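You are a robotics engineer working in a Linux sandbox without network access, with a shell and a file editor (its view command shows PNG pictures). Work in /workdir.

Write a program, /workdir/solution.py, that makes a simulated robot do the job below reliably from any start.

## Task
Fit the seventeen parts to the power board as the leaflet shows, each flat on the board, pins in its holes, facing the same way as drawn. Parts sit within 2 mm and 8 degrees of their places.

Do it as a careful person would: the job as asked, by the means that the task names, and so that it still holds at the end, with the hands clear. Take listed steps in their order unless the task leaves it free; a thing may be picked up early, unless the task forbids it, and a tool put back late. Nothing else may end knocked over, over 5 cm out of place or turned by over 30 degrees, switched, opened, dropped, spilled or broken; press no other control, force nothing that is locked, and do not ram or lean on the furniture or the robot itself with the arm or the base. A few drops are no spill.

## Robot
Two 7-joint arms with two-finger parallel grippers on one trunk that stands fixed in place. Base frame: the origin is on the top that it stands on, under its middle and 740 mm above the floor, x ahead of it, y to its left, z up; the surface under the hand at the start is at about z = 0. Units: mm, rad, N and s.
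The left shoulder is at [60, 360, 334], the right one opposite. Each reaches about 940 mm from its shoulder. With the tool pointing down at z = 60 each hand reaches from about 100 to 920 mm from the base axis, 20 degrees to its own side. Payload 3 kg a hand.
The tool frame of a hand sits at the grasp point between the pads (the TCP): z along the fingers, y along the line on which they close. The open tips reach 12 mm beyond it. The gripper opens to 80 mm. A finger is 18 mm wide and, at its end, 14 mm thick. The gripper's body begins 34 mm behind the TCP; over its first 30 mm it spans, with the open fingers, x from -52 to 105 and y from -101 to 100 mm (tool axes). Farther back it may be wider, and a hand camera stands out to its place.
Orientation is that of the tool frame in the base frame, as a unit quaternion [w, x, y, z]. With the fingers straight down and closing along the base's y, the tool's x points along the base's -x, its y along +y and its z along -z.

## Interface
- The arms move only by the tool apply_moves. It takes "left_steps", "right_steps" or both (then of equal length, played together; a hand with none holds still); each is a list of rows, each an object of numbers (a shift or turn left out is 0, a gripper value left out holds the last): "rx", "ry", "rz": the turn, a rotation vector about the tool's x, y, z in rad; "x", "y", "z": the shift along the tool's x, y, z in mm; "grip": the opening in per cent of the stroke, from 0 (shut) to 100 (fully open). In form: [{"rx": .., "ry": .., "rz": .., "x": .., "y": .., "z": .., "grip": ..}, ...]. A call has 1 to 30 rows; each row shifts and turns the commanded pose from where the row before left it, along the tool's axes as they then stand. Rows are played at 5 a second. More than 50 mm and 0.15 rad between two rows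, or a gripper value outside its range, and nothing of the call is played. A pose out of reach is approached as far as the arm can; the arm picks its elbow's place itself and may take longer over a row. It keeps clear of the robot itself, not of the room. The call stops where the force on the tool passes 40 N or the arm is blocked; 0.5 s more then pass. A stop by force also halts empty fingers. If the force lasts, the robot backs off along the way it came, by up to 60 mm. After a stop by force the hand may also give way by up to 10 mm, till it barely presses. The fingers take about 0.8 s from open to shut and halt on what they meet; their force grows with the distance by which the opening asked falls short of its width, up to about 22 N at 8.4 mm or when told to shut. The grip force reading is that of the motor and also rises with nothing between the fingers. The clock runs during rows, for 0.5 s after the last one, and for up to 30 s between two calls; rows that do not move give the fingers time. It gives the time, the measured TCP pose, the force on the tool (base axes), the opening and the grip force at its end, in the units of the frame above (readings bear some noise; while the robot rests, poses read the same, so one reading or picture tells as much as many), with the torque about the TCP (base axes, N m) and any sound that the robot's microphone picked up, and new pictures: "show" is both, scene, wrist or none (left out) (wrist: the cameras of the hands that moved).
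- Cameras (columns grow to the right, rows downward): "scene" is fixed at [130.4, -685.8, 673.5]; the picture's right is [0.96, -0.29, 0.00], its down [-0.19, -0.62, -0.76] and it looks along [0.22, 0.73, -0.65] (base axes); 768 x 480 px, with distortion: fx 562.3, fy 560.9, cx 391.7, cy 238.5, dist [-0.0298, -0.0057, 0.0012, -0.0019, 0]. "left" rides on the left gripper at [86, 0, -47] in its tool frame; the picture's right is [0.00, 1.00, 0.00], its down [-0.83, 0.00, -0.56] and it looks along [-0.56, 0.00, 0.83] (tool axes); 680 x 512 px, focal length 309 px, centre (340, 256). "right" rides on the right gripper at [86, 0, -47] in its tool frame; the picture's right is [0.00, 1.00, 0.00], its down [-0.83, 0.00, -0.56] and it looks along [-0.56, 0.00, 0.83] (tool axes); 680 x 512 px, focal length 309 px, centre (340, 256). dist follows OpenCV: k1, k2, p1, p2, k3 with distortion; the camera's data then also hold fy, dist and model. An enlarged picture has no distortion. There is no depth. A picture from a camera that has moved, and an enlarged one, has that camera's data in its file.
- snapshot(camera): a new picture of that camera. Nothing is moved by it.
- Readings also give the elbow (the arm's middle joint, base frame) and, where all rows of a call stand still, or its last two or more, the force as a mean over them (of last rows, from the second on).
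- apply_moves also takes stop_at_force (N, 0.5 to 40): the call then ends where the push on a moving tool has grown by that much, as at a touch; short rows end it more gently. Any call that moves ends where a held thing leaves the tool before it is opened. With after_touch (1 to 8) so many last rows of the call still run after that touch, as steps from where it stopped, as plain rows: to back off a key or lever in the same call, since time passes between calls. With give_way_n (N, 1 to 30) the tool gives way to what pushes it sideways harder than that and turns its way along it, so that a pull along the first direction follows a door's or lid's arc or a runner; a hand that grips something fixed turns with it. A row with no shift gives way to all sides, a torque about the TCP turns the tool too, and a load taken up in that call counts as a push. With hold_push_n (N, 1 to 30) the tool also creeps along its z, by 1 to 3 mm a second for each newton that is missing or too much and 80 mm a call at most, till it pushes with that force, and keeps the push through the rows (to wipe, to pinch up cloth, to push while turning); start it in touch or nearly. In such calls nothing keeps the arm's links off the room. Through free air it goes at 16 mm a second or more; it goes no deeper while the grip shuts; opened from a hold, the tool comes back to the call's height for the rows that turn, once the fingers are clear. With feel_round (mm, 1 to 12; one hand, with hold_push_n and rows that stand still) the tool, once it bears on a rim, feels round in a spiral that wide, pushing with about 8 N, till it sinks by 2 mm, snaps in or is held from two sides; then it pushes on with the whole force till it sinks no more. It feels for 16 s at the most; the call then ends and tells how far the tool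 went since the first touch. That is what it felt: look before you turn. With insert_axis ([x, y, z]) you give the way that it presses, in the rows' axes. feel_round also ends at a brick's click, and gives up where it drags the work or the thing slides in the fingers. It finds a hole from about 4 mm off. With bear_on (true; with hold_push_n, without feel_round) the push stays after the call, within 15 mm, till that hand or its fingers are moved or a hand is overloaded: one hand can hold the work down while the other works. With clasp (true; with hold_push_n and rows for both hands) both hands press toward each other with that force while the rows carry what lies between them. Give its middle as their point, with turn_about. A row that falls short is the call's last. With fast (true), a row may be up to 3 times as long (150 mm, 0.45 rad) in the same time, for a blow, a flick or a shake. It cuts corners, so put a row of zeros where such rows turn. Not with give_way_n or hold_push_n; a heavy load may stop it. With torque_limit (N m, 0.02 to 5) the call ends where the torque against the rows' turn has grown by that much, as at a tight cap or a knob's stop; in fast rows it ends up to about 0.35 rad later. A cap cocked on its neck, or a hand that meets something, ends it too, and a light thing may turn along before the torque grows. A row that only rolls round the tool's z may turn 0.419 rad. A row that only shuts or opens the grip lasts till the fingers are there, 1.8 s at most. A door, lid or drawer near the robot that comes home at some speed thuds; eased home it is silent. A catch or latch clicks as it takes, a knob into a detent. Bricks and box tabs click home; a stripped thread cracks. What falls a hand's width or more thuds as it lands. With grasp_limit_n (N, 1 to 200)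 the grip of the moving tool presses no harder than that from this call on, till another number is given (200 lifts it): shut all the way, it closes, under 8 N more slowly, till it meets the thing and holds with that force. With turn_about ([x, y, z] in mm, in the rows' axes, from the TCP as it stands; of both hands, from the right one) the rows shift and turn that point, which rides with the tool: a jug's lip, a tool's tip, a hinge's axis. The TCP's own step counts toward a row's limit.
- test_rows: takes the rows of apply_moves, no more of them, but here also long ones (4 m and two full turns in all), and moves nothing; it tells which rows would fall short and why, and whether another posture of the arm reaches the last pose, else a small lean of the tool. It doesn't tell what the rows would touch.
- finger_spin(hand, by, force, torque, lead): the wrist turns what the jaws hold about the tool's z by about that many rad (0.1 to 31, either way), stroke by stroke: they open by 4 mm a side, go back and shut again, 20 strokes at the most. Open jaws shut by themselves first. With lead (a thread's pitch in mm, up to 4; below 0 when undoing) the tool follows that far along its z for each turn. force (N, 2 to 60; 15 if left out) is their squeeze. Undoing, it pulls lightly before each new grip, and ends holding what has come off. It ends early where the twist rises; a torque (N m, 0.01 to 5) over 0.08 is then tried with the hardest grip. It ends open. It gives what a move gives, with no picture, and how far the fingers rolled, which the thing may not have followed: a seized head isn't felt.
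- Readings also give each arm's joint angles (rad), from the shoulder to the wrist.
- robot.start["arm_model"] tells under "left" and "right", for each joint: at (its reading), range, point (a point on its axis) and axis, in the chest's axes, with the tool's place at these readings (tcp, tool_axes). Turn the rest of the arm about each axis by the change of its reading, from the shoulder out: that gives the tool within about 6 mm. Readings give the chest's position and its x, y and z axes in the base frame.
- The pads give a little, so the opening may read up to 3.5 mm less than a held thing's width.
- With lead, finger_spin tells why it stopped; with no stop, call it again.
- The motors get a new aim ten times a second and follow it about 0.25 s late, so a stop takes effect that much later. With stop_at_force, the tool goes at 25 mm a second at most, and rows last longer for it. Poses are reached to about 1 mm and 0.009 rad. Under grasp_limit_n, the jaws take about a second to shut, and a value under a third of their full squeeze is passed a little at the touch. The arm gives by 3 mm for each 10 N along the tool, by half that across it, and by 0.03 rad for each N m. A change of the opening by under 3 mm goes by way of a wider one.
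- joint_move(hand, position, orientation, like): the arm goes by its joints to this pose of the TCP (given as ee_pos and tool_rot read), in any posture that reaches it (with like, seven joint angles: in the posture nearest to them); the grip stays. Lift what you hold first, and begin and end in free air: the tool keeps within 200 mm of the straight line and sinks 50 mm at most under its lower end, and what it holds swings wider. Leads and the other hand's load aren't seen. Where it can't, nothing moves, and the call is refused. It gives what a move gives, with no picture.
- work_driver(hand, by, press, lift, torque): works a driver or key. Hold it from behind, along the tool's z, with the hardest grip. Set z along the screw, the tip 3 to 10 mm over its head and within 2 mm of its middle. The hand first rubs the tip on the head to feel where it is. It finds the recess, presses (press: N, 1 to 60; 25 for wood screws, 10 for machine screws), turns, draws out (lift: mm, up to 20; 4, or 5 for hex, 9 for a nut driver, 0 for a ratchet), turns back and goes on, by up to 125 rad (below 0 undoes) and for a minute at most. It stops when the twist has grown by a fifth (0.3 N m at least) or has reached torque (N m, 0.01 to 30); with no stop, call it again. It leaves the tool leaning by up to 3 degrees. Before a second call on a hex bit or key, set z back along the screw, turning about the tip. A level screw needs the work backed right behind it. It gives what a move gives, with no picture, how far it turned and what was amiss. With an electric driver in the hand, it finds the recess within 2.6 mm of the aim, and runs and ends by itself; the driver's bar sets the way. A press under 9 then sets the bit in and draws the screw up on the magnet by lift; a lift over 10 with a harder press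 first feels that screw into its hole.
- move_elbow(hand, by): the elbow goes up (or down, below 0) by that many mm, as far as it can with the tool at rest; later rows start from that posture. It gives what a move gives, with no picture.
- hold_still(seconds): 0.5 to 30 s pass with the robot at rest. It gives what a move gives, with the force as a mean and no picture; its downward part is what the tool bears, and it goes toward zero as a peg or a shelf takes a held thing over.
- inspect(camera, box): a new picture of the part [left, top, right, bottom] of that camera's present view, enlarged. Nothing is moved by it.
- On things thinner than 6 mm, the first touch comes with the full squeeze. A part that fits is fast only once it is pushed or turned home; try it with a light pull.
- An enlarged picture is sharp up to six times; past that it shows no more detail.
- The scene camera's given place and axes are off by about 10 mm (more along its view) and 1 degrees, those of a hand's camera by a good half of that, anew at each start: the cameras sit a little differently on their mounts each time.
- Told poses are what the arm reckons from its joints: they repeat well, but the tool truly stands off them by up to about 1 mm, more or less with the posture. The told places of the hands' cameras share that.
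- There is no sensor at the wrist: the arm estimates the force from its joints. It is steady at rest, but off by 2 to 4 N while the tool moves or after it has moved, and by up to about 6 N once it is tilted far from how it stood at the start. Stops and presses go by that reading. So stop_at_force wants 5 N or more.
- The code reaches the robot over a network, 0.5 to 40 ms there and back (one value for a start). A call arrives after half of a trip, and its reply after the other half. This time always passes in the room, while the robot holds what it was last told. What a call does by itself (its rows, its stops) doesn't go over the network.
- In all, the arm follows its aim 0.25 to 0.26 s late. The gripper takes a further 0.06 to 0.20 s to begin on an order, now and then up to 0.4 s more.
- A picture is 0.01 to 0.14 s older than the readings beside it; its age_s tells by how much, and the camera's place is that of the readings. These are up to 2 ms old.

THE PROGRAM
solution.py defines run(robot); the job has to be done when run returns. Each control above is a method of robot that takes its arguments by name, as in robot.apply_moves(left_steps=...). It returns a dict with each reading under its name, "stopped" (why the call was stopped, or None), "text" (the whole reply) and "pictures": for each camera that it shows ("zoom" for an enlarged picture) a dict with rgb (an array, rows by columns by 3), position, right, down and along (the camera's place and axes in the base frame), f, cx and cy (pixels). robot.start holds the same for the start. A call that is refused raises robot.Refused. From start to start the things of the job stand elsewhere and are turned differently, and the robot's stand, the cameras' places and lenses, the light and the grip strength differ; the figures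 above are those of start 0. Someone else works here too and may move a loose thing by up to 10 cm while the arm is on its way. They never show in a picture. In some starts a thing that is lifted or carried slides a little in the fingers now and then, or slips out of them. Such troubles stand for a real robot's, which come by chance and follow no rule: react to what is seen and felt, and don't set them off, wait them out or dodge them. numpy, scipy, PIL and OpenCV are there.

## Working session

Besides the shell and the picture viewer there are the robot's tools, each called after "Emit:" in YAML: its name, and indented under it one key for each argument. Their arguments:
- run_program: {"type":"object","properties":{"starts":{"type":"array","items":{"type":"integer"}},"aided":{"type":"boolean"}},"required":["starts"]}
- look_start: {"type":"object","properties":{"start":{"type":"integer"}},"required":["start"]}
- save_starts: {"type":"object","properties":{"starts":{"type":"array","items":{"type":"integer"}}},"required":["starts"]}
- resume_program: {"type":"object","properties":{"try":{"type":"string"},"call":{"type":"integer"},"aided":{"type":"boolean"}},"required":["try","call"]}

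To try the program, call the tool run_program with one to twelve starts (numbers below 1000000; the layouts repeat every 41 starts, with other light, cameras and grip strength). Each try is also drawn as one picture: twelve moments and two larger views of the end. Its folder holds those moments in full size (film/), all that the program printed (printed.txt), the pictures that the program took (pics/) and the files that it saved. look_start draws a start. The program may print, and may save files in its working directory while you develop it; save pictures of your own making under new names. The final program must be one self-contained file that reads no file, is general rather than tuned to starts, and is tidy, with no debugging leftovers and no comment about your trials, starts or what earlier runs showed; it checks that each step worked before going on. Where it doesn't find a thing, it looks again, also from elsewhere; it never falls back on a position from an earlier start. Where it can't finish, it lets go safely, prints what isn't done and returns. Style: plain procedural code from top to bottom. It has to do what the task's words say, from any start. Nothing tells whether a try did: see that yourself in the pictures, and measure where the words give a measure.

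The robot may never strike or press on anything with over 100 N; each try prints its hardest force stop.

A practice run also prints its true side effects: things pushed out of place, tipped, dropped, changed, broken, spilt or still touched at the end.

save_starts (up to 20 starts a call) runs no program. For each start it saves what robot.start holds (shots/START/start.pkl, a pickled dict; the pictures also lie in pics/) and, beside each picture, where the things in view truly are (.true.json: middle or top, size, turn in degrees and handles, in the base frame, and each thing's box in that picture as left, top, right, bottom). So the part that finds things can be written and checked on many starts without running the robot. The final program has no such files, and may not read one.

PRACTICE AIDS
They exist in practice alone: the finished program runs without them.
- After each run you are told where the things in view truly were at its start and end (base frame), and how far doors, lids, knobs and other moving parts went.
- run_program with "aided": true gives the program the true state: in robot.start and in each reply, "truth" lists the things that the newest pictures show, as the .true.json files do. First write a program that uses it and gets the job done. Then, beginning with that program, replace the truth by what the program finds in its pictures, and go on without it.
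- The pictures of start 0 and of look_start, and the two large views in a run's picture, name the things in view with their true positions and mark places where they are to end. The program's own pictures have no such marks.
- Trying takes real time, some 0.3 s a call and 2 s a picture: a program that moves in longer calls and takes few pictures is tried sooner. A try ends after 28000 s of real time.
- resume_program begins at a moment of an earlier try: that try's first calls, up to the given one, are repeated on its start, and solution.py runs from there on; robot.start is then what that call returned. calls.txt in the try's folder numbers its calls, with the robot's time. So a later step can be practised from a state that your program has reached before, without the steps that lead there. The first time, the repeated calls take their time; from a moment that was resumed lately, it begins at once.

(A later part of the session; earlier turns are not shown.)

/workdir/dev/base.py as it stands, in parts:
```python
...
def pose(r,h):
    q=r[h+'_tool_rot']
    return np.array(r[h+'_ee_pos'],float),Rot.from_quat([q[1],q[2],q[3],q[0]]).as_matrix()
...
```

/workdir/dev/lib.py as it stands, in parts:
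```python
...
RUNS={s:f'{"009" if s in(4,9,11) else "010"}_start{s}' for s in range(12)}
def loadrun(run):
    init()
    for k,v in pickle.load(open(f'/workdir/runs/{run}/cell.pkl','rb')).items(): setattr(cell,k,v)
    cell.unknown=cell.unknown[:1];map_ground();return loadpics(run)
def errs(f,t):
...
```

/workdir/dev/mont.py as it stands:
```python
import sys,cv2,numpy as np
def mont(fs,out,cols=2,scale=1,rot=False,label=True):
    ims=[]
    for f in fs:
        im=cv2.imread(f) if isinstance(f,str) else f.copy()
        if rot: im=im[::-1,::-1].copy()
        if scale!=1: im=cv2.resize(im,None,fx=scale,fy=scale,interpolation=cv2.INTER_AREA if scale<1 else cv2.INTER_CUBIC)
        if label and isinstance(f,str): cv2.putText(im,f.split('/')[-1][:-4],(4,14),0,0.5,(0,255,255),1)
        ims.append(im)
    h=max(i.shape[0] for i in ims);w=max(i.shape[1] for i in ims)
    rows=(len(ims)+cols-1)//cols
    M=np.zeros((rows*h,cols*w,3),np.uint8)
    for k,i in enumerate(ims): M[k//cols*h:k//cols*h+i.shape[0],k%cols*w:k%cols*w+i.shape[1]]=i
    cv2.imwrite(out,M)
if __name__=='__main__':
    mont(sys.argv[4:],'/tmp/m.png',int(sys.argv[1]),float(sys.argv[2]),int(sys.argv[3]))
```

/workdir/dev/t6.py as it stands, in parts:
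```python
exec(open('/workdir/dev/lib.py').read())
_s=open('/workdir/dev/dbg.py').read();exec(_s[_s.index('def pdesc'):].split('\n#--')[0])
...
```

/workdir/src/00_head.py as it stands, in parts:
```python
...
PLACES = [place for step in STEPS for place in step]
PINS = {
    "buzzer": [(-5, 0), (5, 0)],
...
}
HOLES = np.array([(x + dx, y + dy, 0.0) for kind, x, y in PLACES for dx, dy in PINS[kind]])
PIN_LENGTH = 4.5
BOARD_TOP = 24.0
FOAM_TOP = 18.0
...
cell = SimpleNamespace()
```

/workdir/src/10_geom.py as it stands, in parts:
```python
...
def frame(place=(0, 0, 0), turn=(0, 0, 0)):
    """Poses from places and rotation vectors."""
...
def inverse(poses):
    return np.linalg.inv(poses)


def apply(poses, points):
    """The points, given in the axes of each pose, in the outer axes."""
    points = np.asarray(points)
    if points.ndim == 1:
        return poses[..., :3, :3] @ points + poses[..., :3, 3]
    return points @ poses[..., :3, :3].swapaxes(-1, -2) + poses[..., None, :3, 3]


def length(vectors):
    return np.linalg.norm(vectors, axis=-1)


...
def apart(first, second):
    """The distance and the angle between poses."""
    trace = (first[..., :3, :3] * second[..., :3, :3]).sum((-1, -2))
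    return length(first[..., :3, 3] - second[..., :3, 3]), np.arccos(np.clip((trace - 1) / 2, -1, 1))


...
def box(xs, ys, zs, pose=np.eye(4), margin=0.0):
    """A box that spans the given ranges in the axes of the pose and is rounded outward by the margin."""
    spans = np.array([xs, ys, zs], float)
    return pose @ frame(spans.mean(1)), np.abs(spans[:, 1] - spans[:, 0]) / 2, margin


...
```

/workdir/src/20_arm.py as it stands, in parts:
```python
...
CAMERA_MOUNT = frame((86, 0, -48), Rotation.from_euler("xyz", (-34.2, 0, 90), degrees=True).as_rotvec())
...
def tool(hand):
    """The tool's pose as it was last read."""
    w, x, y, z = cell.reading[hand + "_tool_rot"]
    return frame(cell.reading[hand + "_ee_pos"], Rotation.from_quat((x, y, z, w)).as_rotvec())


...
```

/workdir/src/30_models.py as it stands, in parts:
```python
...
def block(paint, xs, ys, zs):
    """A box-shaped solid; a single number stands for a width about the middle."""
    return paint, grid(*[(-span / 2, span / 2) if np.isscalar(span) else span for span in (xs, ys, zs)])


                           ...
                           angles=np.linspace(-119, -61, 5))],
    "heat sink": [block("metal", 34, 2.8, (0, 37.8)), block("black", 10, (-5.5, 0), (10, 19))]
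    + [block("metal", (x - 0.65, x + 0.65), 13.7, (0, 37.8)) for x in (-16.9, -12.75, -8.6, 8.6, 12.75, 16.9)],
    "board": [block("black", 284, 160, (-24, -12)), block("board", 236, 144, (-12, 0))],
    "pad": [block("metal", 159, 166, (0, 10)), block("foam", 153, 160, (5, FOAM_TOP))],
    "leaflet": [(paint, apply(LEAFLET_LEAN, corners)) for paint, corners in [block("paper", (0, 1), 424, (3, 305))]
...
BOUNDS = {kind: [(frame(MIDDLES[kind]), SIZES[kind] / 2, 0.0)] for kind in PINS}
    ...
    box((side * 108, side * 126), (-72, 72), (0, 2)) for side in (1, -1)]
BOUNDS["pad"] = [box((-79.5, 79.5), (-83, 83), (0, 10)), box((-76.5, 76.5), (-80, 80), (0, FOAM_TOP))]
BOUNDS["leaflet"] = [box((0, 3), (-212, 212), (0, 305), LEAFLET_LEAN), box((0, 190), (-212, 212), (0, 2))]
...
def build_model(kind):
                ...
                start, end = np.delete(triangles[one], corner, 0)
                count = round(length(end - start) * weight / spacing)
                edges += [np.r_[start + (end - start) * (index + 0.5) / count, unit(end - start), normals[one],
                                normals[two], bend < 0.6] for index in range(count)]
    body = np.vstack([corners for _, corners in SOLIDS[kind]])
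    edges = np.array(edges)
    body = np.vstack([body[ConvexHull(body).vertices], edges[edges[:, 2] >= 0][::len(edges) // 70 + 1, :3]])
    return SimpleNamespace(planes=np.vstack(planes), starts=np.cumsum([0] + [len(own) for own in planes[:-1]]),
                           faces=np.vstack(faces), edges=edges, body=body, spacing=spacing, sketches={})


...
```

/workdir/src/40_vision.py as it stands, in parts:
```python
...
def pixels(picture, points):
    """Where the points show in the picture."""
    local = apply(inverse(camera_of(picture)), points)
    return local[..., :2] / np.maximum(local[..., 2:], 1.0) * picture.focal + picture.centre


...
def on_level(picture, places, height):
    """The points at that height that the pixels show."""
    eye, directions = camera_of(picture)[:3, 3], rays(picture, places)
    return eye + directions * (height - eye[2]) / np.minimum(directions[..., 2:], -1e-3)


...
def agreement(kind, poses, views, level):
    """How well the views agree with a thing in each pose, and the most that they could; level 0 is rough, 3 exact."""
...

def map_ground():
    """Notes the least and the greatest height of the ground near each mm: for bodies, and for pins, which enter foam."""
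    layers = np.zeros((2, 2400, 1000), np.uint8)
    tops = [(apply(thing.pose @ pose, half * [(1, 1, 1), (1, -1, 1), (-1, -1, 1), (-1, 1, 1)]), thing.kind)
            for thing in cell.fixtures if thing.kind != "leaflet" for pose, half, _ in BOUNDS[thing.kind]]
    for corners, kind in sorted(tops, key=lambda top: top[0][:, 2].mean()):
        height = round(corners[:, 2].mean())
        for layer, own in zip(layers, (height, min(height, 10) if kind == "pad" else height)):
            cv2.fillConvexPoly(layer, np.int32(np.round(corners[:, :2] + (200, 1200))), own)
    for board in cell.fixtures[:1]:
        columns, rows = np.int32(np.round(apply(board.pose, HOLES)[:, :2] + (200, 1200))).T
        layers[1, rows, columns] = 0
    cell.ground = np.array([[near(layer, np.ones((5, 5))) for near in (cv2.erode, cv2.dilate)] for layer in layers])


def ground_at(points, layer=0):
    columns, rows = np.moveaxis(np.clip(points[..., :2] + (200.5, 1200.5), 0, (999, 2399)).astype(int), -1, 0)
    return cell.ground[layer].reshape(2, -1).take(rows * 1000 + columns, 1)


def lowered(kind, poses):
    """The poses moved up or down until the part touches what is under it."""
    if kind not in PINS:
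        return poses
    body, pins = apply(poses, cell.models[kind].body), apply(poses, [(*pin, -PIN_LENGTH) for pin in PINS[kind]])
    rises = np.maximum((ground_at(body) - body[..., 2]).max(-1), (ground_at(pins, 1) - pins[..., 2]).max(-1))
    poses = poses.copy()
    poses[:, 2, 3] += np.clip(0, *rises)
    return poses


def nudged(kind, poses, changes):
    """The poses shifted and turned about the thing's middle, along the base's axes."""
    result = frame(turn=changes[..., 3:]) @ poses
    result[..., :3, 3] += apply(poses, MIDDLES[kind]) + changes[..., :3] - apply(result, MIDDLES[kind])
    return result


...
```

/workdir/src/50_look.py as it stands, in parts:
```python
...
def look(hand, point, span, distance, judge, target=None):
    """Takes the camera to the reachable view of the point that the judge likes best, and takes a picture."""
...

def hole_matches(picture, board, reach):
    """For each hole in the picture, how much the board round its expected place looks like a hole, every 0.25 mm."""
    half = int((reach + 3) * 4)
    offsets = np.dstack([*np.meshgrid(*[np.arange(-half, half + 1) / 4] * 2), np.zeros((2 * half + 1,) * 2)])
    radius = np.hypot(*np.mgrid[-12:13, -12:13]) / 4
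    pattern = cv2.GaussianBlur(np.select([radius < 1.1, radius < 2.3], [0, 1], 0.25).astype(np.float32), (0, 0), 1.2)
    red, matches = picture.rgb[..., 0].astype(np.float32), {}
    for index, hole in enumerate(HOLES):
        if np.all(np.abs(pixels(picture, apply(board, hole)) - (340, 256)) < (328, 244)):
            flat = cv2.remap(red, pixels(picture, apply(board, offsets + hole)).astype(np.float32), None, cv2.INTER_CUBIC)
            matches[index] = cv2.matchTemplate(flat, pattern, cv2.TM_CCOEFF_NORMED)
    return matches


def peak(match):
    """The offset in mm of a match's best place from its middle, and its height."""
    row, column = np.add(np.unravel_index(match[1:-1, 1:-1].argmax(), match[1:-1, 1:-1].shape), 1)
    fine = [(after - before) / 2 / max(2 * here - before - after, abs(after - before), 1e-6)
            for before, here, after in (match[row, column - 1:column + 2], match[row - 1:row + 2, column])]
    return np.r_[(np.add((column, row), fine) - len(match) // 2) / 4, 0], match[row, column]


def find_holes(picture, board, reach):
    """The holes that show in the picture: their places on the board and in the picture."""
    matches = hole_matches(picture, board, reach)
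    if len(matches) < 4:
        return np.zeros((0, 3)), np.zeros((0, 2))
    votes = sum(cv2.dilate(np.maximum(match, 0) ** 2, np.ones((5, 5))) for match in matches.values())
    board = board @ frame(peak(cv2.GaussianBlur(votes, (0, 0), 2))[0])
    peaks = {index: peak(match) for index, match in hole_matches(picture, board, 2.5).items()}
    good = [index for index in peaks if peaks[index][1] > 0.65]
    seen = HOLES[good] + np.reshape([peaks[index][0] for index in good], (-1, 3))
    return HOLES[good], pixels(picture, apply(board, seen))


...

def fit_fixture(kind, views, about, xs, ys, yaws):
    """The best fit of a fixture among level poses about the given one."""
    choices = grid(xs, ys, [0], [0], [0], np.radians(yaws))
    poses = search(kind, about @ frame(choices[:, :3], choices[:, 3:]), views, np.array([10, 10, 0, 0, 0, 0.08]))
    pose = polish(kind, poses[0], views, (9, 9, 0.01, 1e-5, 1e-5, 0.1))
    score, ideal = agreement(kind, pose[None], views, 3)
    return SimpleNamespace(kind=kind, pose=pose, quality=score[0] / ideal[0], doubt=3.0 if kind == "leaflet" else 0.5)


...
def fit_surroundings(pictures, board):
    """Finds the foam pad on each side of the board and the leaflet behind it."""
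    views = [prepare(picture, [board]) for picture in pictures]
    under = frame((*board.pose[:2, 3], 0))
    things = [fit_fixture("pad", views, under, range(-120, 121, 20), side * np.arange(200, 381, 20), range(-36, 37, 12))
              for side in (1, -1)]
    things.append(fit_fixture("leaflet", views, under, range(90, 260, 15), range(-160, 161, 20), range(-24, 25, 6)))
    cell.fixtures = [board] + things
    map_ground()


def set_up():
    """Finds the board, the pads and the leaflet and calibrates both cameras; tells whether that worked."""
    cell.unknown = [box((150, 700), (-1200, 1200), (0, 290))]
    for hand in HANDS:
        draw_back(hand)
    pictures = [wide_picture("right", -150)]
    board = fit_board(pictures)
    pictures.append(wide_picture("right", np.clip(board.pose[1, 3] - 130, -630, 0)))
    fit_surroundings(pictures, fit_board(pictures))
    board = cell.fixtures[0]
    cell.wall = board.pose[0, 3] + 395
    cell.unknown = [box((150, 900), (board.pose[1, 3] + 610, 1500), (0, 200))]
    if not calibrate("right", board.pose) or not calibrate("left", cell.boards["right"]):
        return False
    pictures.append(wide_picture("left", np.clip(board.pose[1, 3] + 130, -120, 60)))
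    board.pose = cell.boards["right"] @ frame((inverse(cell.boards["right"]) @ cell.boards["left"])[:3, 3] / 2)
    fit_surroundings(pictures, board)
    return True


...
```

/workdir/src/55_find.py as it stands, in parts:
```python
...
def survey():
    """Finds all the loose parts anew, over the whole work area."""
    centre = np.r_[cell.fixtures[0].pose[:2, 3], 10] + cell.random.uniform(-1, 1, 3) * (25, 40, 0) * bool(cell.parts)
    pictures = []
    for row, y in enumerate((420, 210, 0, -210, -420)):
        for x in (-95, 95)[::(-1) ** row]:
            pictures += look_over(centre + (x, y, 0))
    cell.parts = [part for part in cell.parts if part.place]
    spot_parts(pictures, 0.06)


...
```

```bash
cd /workdir; cp -r src /tmp/src_v1; python3 - <<'E'
import re
def sub(f,a,b,n=1):
    s=open(f).read(); assert s.count(a)>=1,(f,a); open(f,'w').write(s.replace(a,b) if n==0 else s.replace(a,b,n))
sub('src/00_head.py','''PINS = {''','''# The places for which each of the two foam pads has holes.
KITS = [
    [("heat sink", -47.5, 52.5), ("heat sink", 4.5, 52.5), ("transformer", 54, 50), ("relay", -51, 0.5),
     ("relay", -9, 0.5), ("relay", 33, 0.5), *[("terminal block", x, -51.5) for x in (-49.5, -4.5, 40.5)]],
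    [("can capacitor", -48.5, 50), ("can capacitor", 1.5, 50), ("choke", 49.5, 50), ("film capacitor", -50.5, 0.5),
     ("film capacitor", -10.5, 0.5), ("buzzer", 39.5, 0.5), ("white socket", -40, -51.5), ("red socket", 15, -51.5)],
]
PINS = {''')
sub('src/00_head.py','''HOLES = np.array([(x + dx, y + dy, 0.0) for kind, x, y in PLACES for dx, dy in PINS[kind]])
''','''BOARD_HOLES, *KIT_HOLES = [np.array([(x + dx, y + dy, 0.0) for kind, x, y in places for dx, dy in PINS[kind]])
                           for places in [PLACES] + KITS]
''')
sub('src/30_models.py','''[block("metal", 159, 166, (0, 10)), block("foam", 153, 160, (5, FOAM_TOP))]''','''[block("metal", 166, 159, (-18, -8)), block("foam", 160, 153, (-13, 0))]''')
sub('src/30_models.py','''[box((-79.5, 79.5), (-83, 83), (0, 10)), box((-76.5, 76.5), (-80, 80), (0, FOAM_TOP))]''','''[box((-83, 83), (-79.5, 79.5), (-18, -8)), box((-80, 80), (-76.5, 76.5), (-18, 0))]''')
sub('src/30_models.py','block("black", 10, (-5.5, 0), (10, 19))','block("black", 10, (-5.5, 0), (6, 15))')
sub('src/30_models.py','''                           faces=np.vstack(faces), edges=edges, body=body, spacing=spacing, sketches={})''','''                           faces=np.vstack(faces), edges=edges, body=body, spacing=spacing, sketches={},
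                           tips=np.reshape([(*pin, -PIN_LENGTH) for pin in PINS.get(kind, [])], (-1, 3)))''')
s=open('src/40_vision.py').read()
a=s.index('def map_ground');b=s.index('def ground_at')
s=s[:a]+'''def map_ground():
    """Notes the least and the greatest height of the ground near each mm: for bodies, and for pins, which enter holes."""
    heights = np.zeros((2400, 1000), np.uint8)
    tops = [apply(plate.pose @ pose, half * [(1, 1, 1), (1, -1, 1), (-1, -1, 1), (-1, 1, 1)])
            for plate in cell.fixtures[:3] for pose, half, _ in BOUNDS[plate.kind]]
    for corners in sorted(tops, key=lambda corners: corners[:, 2].mean()):
        cv2.fillConvexPoly(heights, np.int32(np.round(corners[:, :2] + (200, 1200))), round(corners[:, 2].mean()))
    pierced = heights.copy()
    for plate in cell.fixtures[:3]:
        columns, rows = np.int32(np.round(apply(plate.pose, plate.holes)[:, :2] + (200, 1200))).T
        pierced[rows, columns] = 0
    cell.ground = np.array([[near(layer, np.ones((5, 5))) for near in (cv2.erode, cv2.dilate)]
                            for layer in (heights, pierced)])


'''+s[b:]
s=s.replace('''apply(poses, [(*pin, -PIN_LENGTH) for pin in PINS[kind]])''','''apply(poses, cell.models[kind].tips)''')
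open('src/40_vision.py','w').write(s)
s=open('src/50_look.py').read()
a=s.index('def hole_matches');b=s.index('def peak')
s=s[:a]+'''def hole_matches(picture, plate, shift, reach):
    """For each hole in the picture, how much the board or pad round its expected place looks like one, every 0.25 mm."""
    half = int((reach + 3) * 4)
    offsets = np.dstack([*np.meshgrid(*[np.arange(-half, half + 1) / 4] * 2), np.zeros((2 * half + 1,) * 2)]) + shift
    radius = np.hypot(*np.mgrid[-12:13, -12:13]) / 4
    pattern = np.select([radius < 1.1, radius < 2.3], [0, 1], 0.25 if plate.kind == "board" else 1)
    pattern, red, matches = cv2.GaussianBlur(np.float32(pattern), (0, 0), 1.2), np.float32(picture.rgb[..., 0]), {}
    for index, hole in enumerate(plate.holes):
        if np.all(np.abs(pixels(picture, apply(plate.pose, hole + shift)) - (340, 256)) < (328, 244)):
            flat = cv2.remap(red, np.float32(pixels(picture, apply(plate.pose, offsets + hole))), None, cv2.INTER_CUBIC)
            matches[index] = cv2.matchTemplate(flat, pattern, cv2.TM_CCOEFF_NORMED)
    return matches


'''+s[b:]
a=s.index('def find_holes');b=s.index('def fit_fixture')
s=s[:a]+'''def find_holes(picture, plate, reach):
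    """The holes that show in the picture: their places on the board or pad, and in the picture."""
    matches = hole_matches(picture, plate, np.zeros(3), reach)
    if len(matches) < 2:
        return np.zeros((0, 3)), np.zeros((0, 2))
    votes = sum(cv2.dilate(np.maximum(match, 0) ** 4, np.ones((5, 5))) for match in matches.values())
    shift = peak(cv2.GaussianBlur(votes, (0, 0), 2))[0]
    peaks = {index: peak(match) for index, match in hole_matches(picture, plate, shift, 2.5).items()}
    good = [index for index in peaks if peaks[index][1] > 0.65]
    seen = plate.holes[good] + shift + np.reshape([peaks[index][0] for index in good], (-1, 3))
    return plate.holes[good], pixels(picture, apply(plate.pose, seen))


def calibrate(hand, guess):
    """Finds how the hand's camera sits, and the board's pose as this arm reckons it, from views of the holes."""
    def errors(values):
        cell.mounts[hand] = CAMERA_MOUNT @ frame(values[:3], values[3:6])
        board.pose = guess @ frame(values[6:9], values[9:])
        misses = [(pixels(picture, apply(board.pose, holes)) - spots).ravel() for picture, holes, spots in found]
        return np.concatenate(misses + [values / [4, 4, 4, 0.01, 0.01, 0.01, 30, 30, 0.5, 0.002, 0.002, 0.1]])

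    def judge(goals, toward):
        costs = 3 * np.abs(toward[:, 2] - 0.93)
        for picture, _, _ in found:
            costs += 4 * np.maximum(1.1 - apart(goals, picture.tool)[1], 0)
            costs += np.abs(goals[:, 2, 2] - picture.tool[2, 2]) < 0.08
        return costs

    found, values = [], np.zeros(12)
    board = cell.boards[hand] = SimpleNamespace(kind="board", pose=guess, holes=BOARD_HOLES)
    for _ in range(7):
        picture = look(hand, guess[:3, 3], 190, 240, judge) if len(found) < 4 else None
        if picture is None:
            break
        holes, spots = find_holes(picture, board, 18)
        if len(holes) >= 14:
            found.append((picture, holes, spots))
            values = least_squares(errors, values, loss="soft_l1", f_scale=0.7, x_scale="jac").x
            errors(values)
    return len(found) >= 3


def fit_holes(picture, plate, slack):
    """The pose of the board or pad as its holes in the picture give it, and how many of them bear that out."""
    def errors(change):
        misses = pixels(picture, apply(nudged(plate.kind, plate.pose, change), holes)) - spots
        return np.r_[misses.ravel(), change / slack]

    holes, spots = find_holes(picture, plate, 3 * slack[0])
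    fit = least_squares(errors, np.zeros(6), loss="soft_l1", f_scale=0.7, x_scale=slack)
    count = (length(fit.fun[:-6].reshape(-1, 2)) < 1.5).sum()
    return nudged(plate.kind, plate.pose, fit.x * (count > 1)), count


def fit_pad_holes(pad, pictures):
    """Finds which kit's holes a pad has and just where they lie, from the picture that shows it best."""
    picture = min(pictures, key=lambda picture: length(pixels(picture, pad.pose[:3, 3]) - (340, 256)))
    fits = [fit_holes(picture, SimpleNamespace(kind="pad", pose=pad.pose, holes=holes), (3, 3, 0.1, 1e-4, 1e-4, 0.03))
            for holes in KIT_HOLES]
    kit = np.argmax([count for _, count in fits])
    if fits[kit][1] > 5:
        pad.pose, pad.holes = fits[kit][0], KIT_HOLES[kit]


'''+s[b:]
s=s.replace('''    score, ideal = agreement(kind, pose[None], views, 3)
    return SimpleNamespace(kind=kind, pose=pose, quality=score[0] / ideal[0], doubt=3.0 if kind == "leaflet" else 0.5)''','''    return SimpleNamespace(kind=kind, pose=pose, holes=BOARD_HOLES if kind == "board" else np.zeros((0, 3)),
                           doubt=3.0 if kind == "leaflet" else 0.5)''')
s=s.replace('''    under = frame((*board.pose[:2, 3], 0))
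    things = [fit_fixture("pad", views, under, range(-120, 121, 20), side * np.arange(200, 381, 20), range(-36, 37, 12))
              for side in (1, -1)]''','''    under, level = frame([(*board.pose[:2, 3], height) for height in (0, FOAM_TOP)])
    things = [fit_fixture("pad", views, level, range(-120, 121, 20), side * np.arange(200, 381, 20), range(-126, -53, 12))
              for side in (1, -1)]''')
s=s.replace('calibrate("left", cell.boards["right"])','calibrate("left", cell.boards["right"].pose)')
s=s.replace('''    board.pose = cell.boards["right"] @ frame((inverse(cell.boards["right"]) @ cell.boards["left"])[:3, 3] / 2)''','''    board.pose = frame((cell.boards["left"].pose - cell.boards["right"].pose)[:3, 3] / 2) @ cell.boards["right"].pose''')
open('src/50_look.py','w').write(s)
sub('src/55_find.py','''    cell.parts = [part for part in cell.parts if part.place]
    spot_parts''','''    for pad in cell.fixtures[1:3] if pictures else []:
        fit_pad_holes(pad, pictures)
    map_ground()
    cell.parts = [part for part in cell.parts if part.place]
    spot_parts''')
sub('dev/lib.py','''    cell.unknown=cell.unknown[:1];map_ground()''','''    if not hasattr(cell.fixtures[0],'holes'):
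        cell.fixtures[0].holes=BOARD_HOLES
        for p in cell.fixtures[1:3]: p.pose=p.pose@frame((0,0,18),(0,0,-np.pi/2));p.holes=np.zeros((0,3))
        cell.boards={h:SimpleNamespace(kind='board',pose=b,holes=BOARD_HOLES) for h,b in cell.boards.items()}
    cell.unknown=cell.unknown[:1];map_ground()''')
E
cat > dev/t7.py <<'E'
exec(open('/workdir/dev/lib.py').read())
D=[[[] for _ in k] for k in KIT_HOLES]
for s in range(12):
    P=loadrun(RUNS[s]);T=[p for p in P if p.tag=='tile'];m=[]
    for pad in cell.fixtures[1:3]:
        p0=pad.pose.copy();t0=time.time();fit_pad_holes(pad,T);t1=time.time()-t0
        k=[i for i in (0,1) if pad.holes is KIT_HOLES[i]]
        pic=min(T,key=lambda p:length(pixels(p,pad.pose[:3,3])-(340,256)))
        h,sp=find_holes(pic,pad,3)
        m.append((k,len(h),(pad.pose-p0)[:3,3].round(1).tolist(),round(float(np.degrees(apart(p0,pad.pose)[1])),1)))
        loc=apply(inverse(pad.pose),on_level(pic,sp,pad.pose[2,3]))
        for a,b in zip(h,loc): D[k[0]][length(pad.holes-a).argmin()].append((b-a)[:2])
    print(s,m,round(t1,2))
for k in (0,1):
    i=0
    for kind,x,y in KITS[k]:
        n=len(PINS[kind]);d=np.array([np.median(D[k][i+j],0) for j in range(n)]);i+=n
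        print(kind,(d.mean(0)+(x,y)).round(2),(d-d.mean(0)).round(1).tolist())
E
python3 dev/t7.py
```

```text
0 [([0], 15, [-0.3, 0.2, -0.0], 0.2), ([1], 18, [0.2, 0.1, -0.0], 0.1)] 0.05
1 [([0], 15, [-0.2, 0.1, -0.0], 0.1), ([1], 18, [-0.3, 0.1, 0.0], 0.4)] 0.04
2 [([0], 15, [0.1, 0.7, -0.0], 0.0), ([1], 10, [-1.4, 0.5, -0.0], 0.4)] 0.04
3 [([0], 18, [-0.2, -0.1, 0.0], 0.2), ([1], 16, [0.6, 0.9, -0.0], 0.4)] 0.04
4 [([0], 15, [-2.0, 5.5, -0.0], 0.2), ([1], 14, [-0.1, 0.3, 0.0], 0.1)] 0.04
5 [([0], 21, [0.3, 0.2, 0.0], 0.0), ([1], 18, [0.0, -0.9, 0.0], 0.1)] 0.05
6 [([0], 17, [-0.7, 3.0, 0.0], 0.4), ([1], 14, [-1.9, 0.1, -0.0], 0.3)] 0.04
7 [([0], 21, [-0.9, -0.0, 0.0], 0.2), ([1], 18, [0.2, -0.7, 0.0], 0.0)] 0.05
8 [([0], 21, [0.4, 1.2, 0.0], 0.1), ([1], 14, [0.1, 0.2, 0.0], 0.3)] 0.04
9 [([0], 17, [0.9, 1.1, -0.0], 0.2), ([1], 16, [-0.1, 0.4, 0.0], 0.5)] 0.04
10 [([0], 19, [0.0, 0.3, -0.0], 0.1), ([1], 18, [-1.0, 0.2, -0.0], 0.4)] 0.05
11 [([0], 15, [-1.7, 0.4, -0.0], 0.3), ([1], 10, [-1.2, 1.4, 0.0], 0.2)] 0.03
heat sink [-47.32  52.61] [[-0.1, -0.0], [0.1, 0.0]]
heat sink [ 4.8 52.5] [[-0.1, 0.0], [0.1, -0.0]]
numpy/_core/fromnumeric.py:3860: RuntimeWarning: Mean of empty slice.
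  return _methods._mean(a, axis=axis, dtype=dtype,
numpy/_core/_methods.py:144: RuntimeWarning: invalid value encountered in scalar divide
  ret = ret.dtype.type(ret / rcount)
Traceback (most recent call last):
  File "/workdir/dev/t7.py", line 17, in <module>
    n=len(PINS[kind]);d=np.array([np.median(D[k][i+j],0) for j in range(n)]);i+=n
                        ~~~~~~~~^^^^^^^^^^^^^^^^^^^^^^^^^^^^^^^^^^^^^^^^^^^^
ValueError: setting an array element with a sequence. The requested array has an inhomogeneous shape after 1 dimensions. The detected shape was (4,) + inhomogeneous part.
```

```bash
cd /workdir; cat > /tmp/t8.py <<'E'
exec(open('/workdir/dev/lib.py').read())
I=[[],[]]
g=np.dstack([*np.meshgrid(np.arange(-80,80,.25),np.arange(-80,80,.25)),np.zeros((640,640))])
for s in range(12):
    P=loadrun(RUNS[s]);T=[p for p in P if p.tag=='tile']
    for k,pad in enumerate(cell.fixtures[1:3]):
        fit_pad_holes(pad,T)
        pic=min(T,key=lambda p:length(pixels(p,pad.pose[:3,3])-(340,256)))
        im=cv2.remap(np.float32(pic.rgb[...,0]),np.float32(pixels(pic,apply(pad.pose,g))),None,cv2.INTER_CUBIC);I[k].append(im/np.median(im))
out=[]
for k in (0,1):
    m=np.median(I[k],0);d=np.clip(cv2.medianBlur(np.uint8(m*150),41)/150-m-.05,0,1)
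    n,lab,st,c=cv2.connectedComponentsWithStats(np.uint8(d>.05))
    pts=[]
    for i in range(1,n):
        if 30<st[i,4]<400:
            w=d*(lab==i);pts.append((g[...,:2]*w[...,None]).sum((0,1))/w.sum())
    print(np.round(pts,1).tolist())
    im=cv2.cvtColor(np.uint8(np.clip(m*180,0,255)),cv2.COLOR_GRAY2BGR)
    for h in KIT_HOLES[k]: cv2.circle(im,tuple(np.int32((h[:2]+80)*4).tolist()),10,(0,0,255),1)
    out.append(im[::-1])
mont(out,'/tmp/m.png',2,0.7)
E
python3 /tmp/t8.py
```

```text
[[15.9, -77.7], [-30.9, -77.2], [43.1, -76.1], [56.2, -76.2], [71.6, -76.2], [-56.8, -51.4], [-41.8, -51.4], [-11.8, -51.5], [3.1, -51.5], [33.1, -51.5], [48.1, -51.6], [-51.2, -10.4], [-9.2, -10.5], [32.7, -10.6], [29.0, 11.4], [-54.9, 11.6], [-47.4, 11.5], [-13.0, 11.4], [-5.4, 11.4], [36.5, 11.4], [42.8, 41.4], [66.8, 41.4], [-79.5, 42.0], [-59.7, 52.3], [-7.7, 52.5], [17.5, 52.2], [-34.5, 52.5], [48.8, 58.9], [60.9, 58.9]]
[[-48.2, -51.7], [-32.2, -51.6], [10.7, -51.5], [18.7, -51.6], [-50.3, -10.7], [-10.3, -10.6], [34.6, 0.5], [44.6, 0.5], [-50.4, 11.3], [-10.3, 11.4], [-48.4, 45.3], [1.6, 45.4], [42.1, 45.4], [57.0, 45.5], [-48.4, 55.3], [1.6, 55.4], [42.1, 55.5], [57.1, 55.5]]
```

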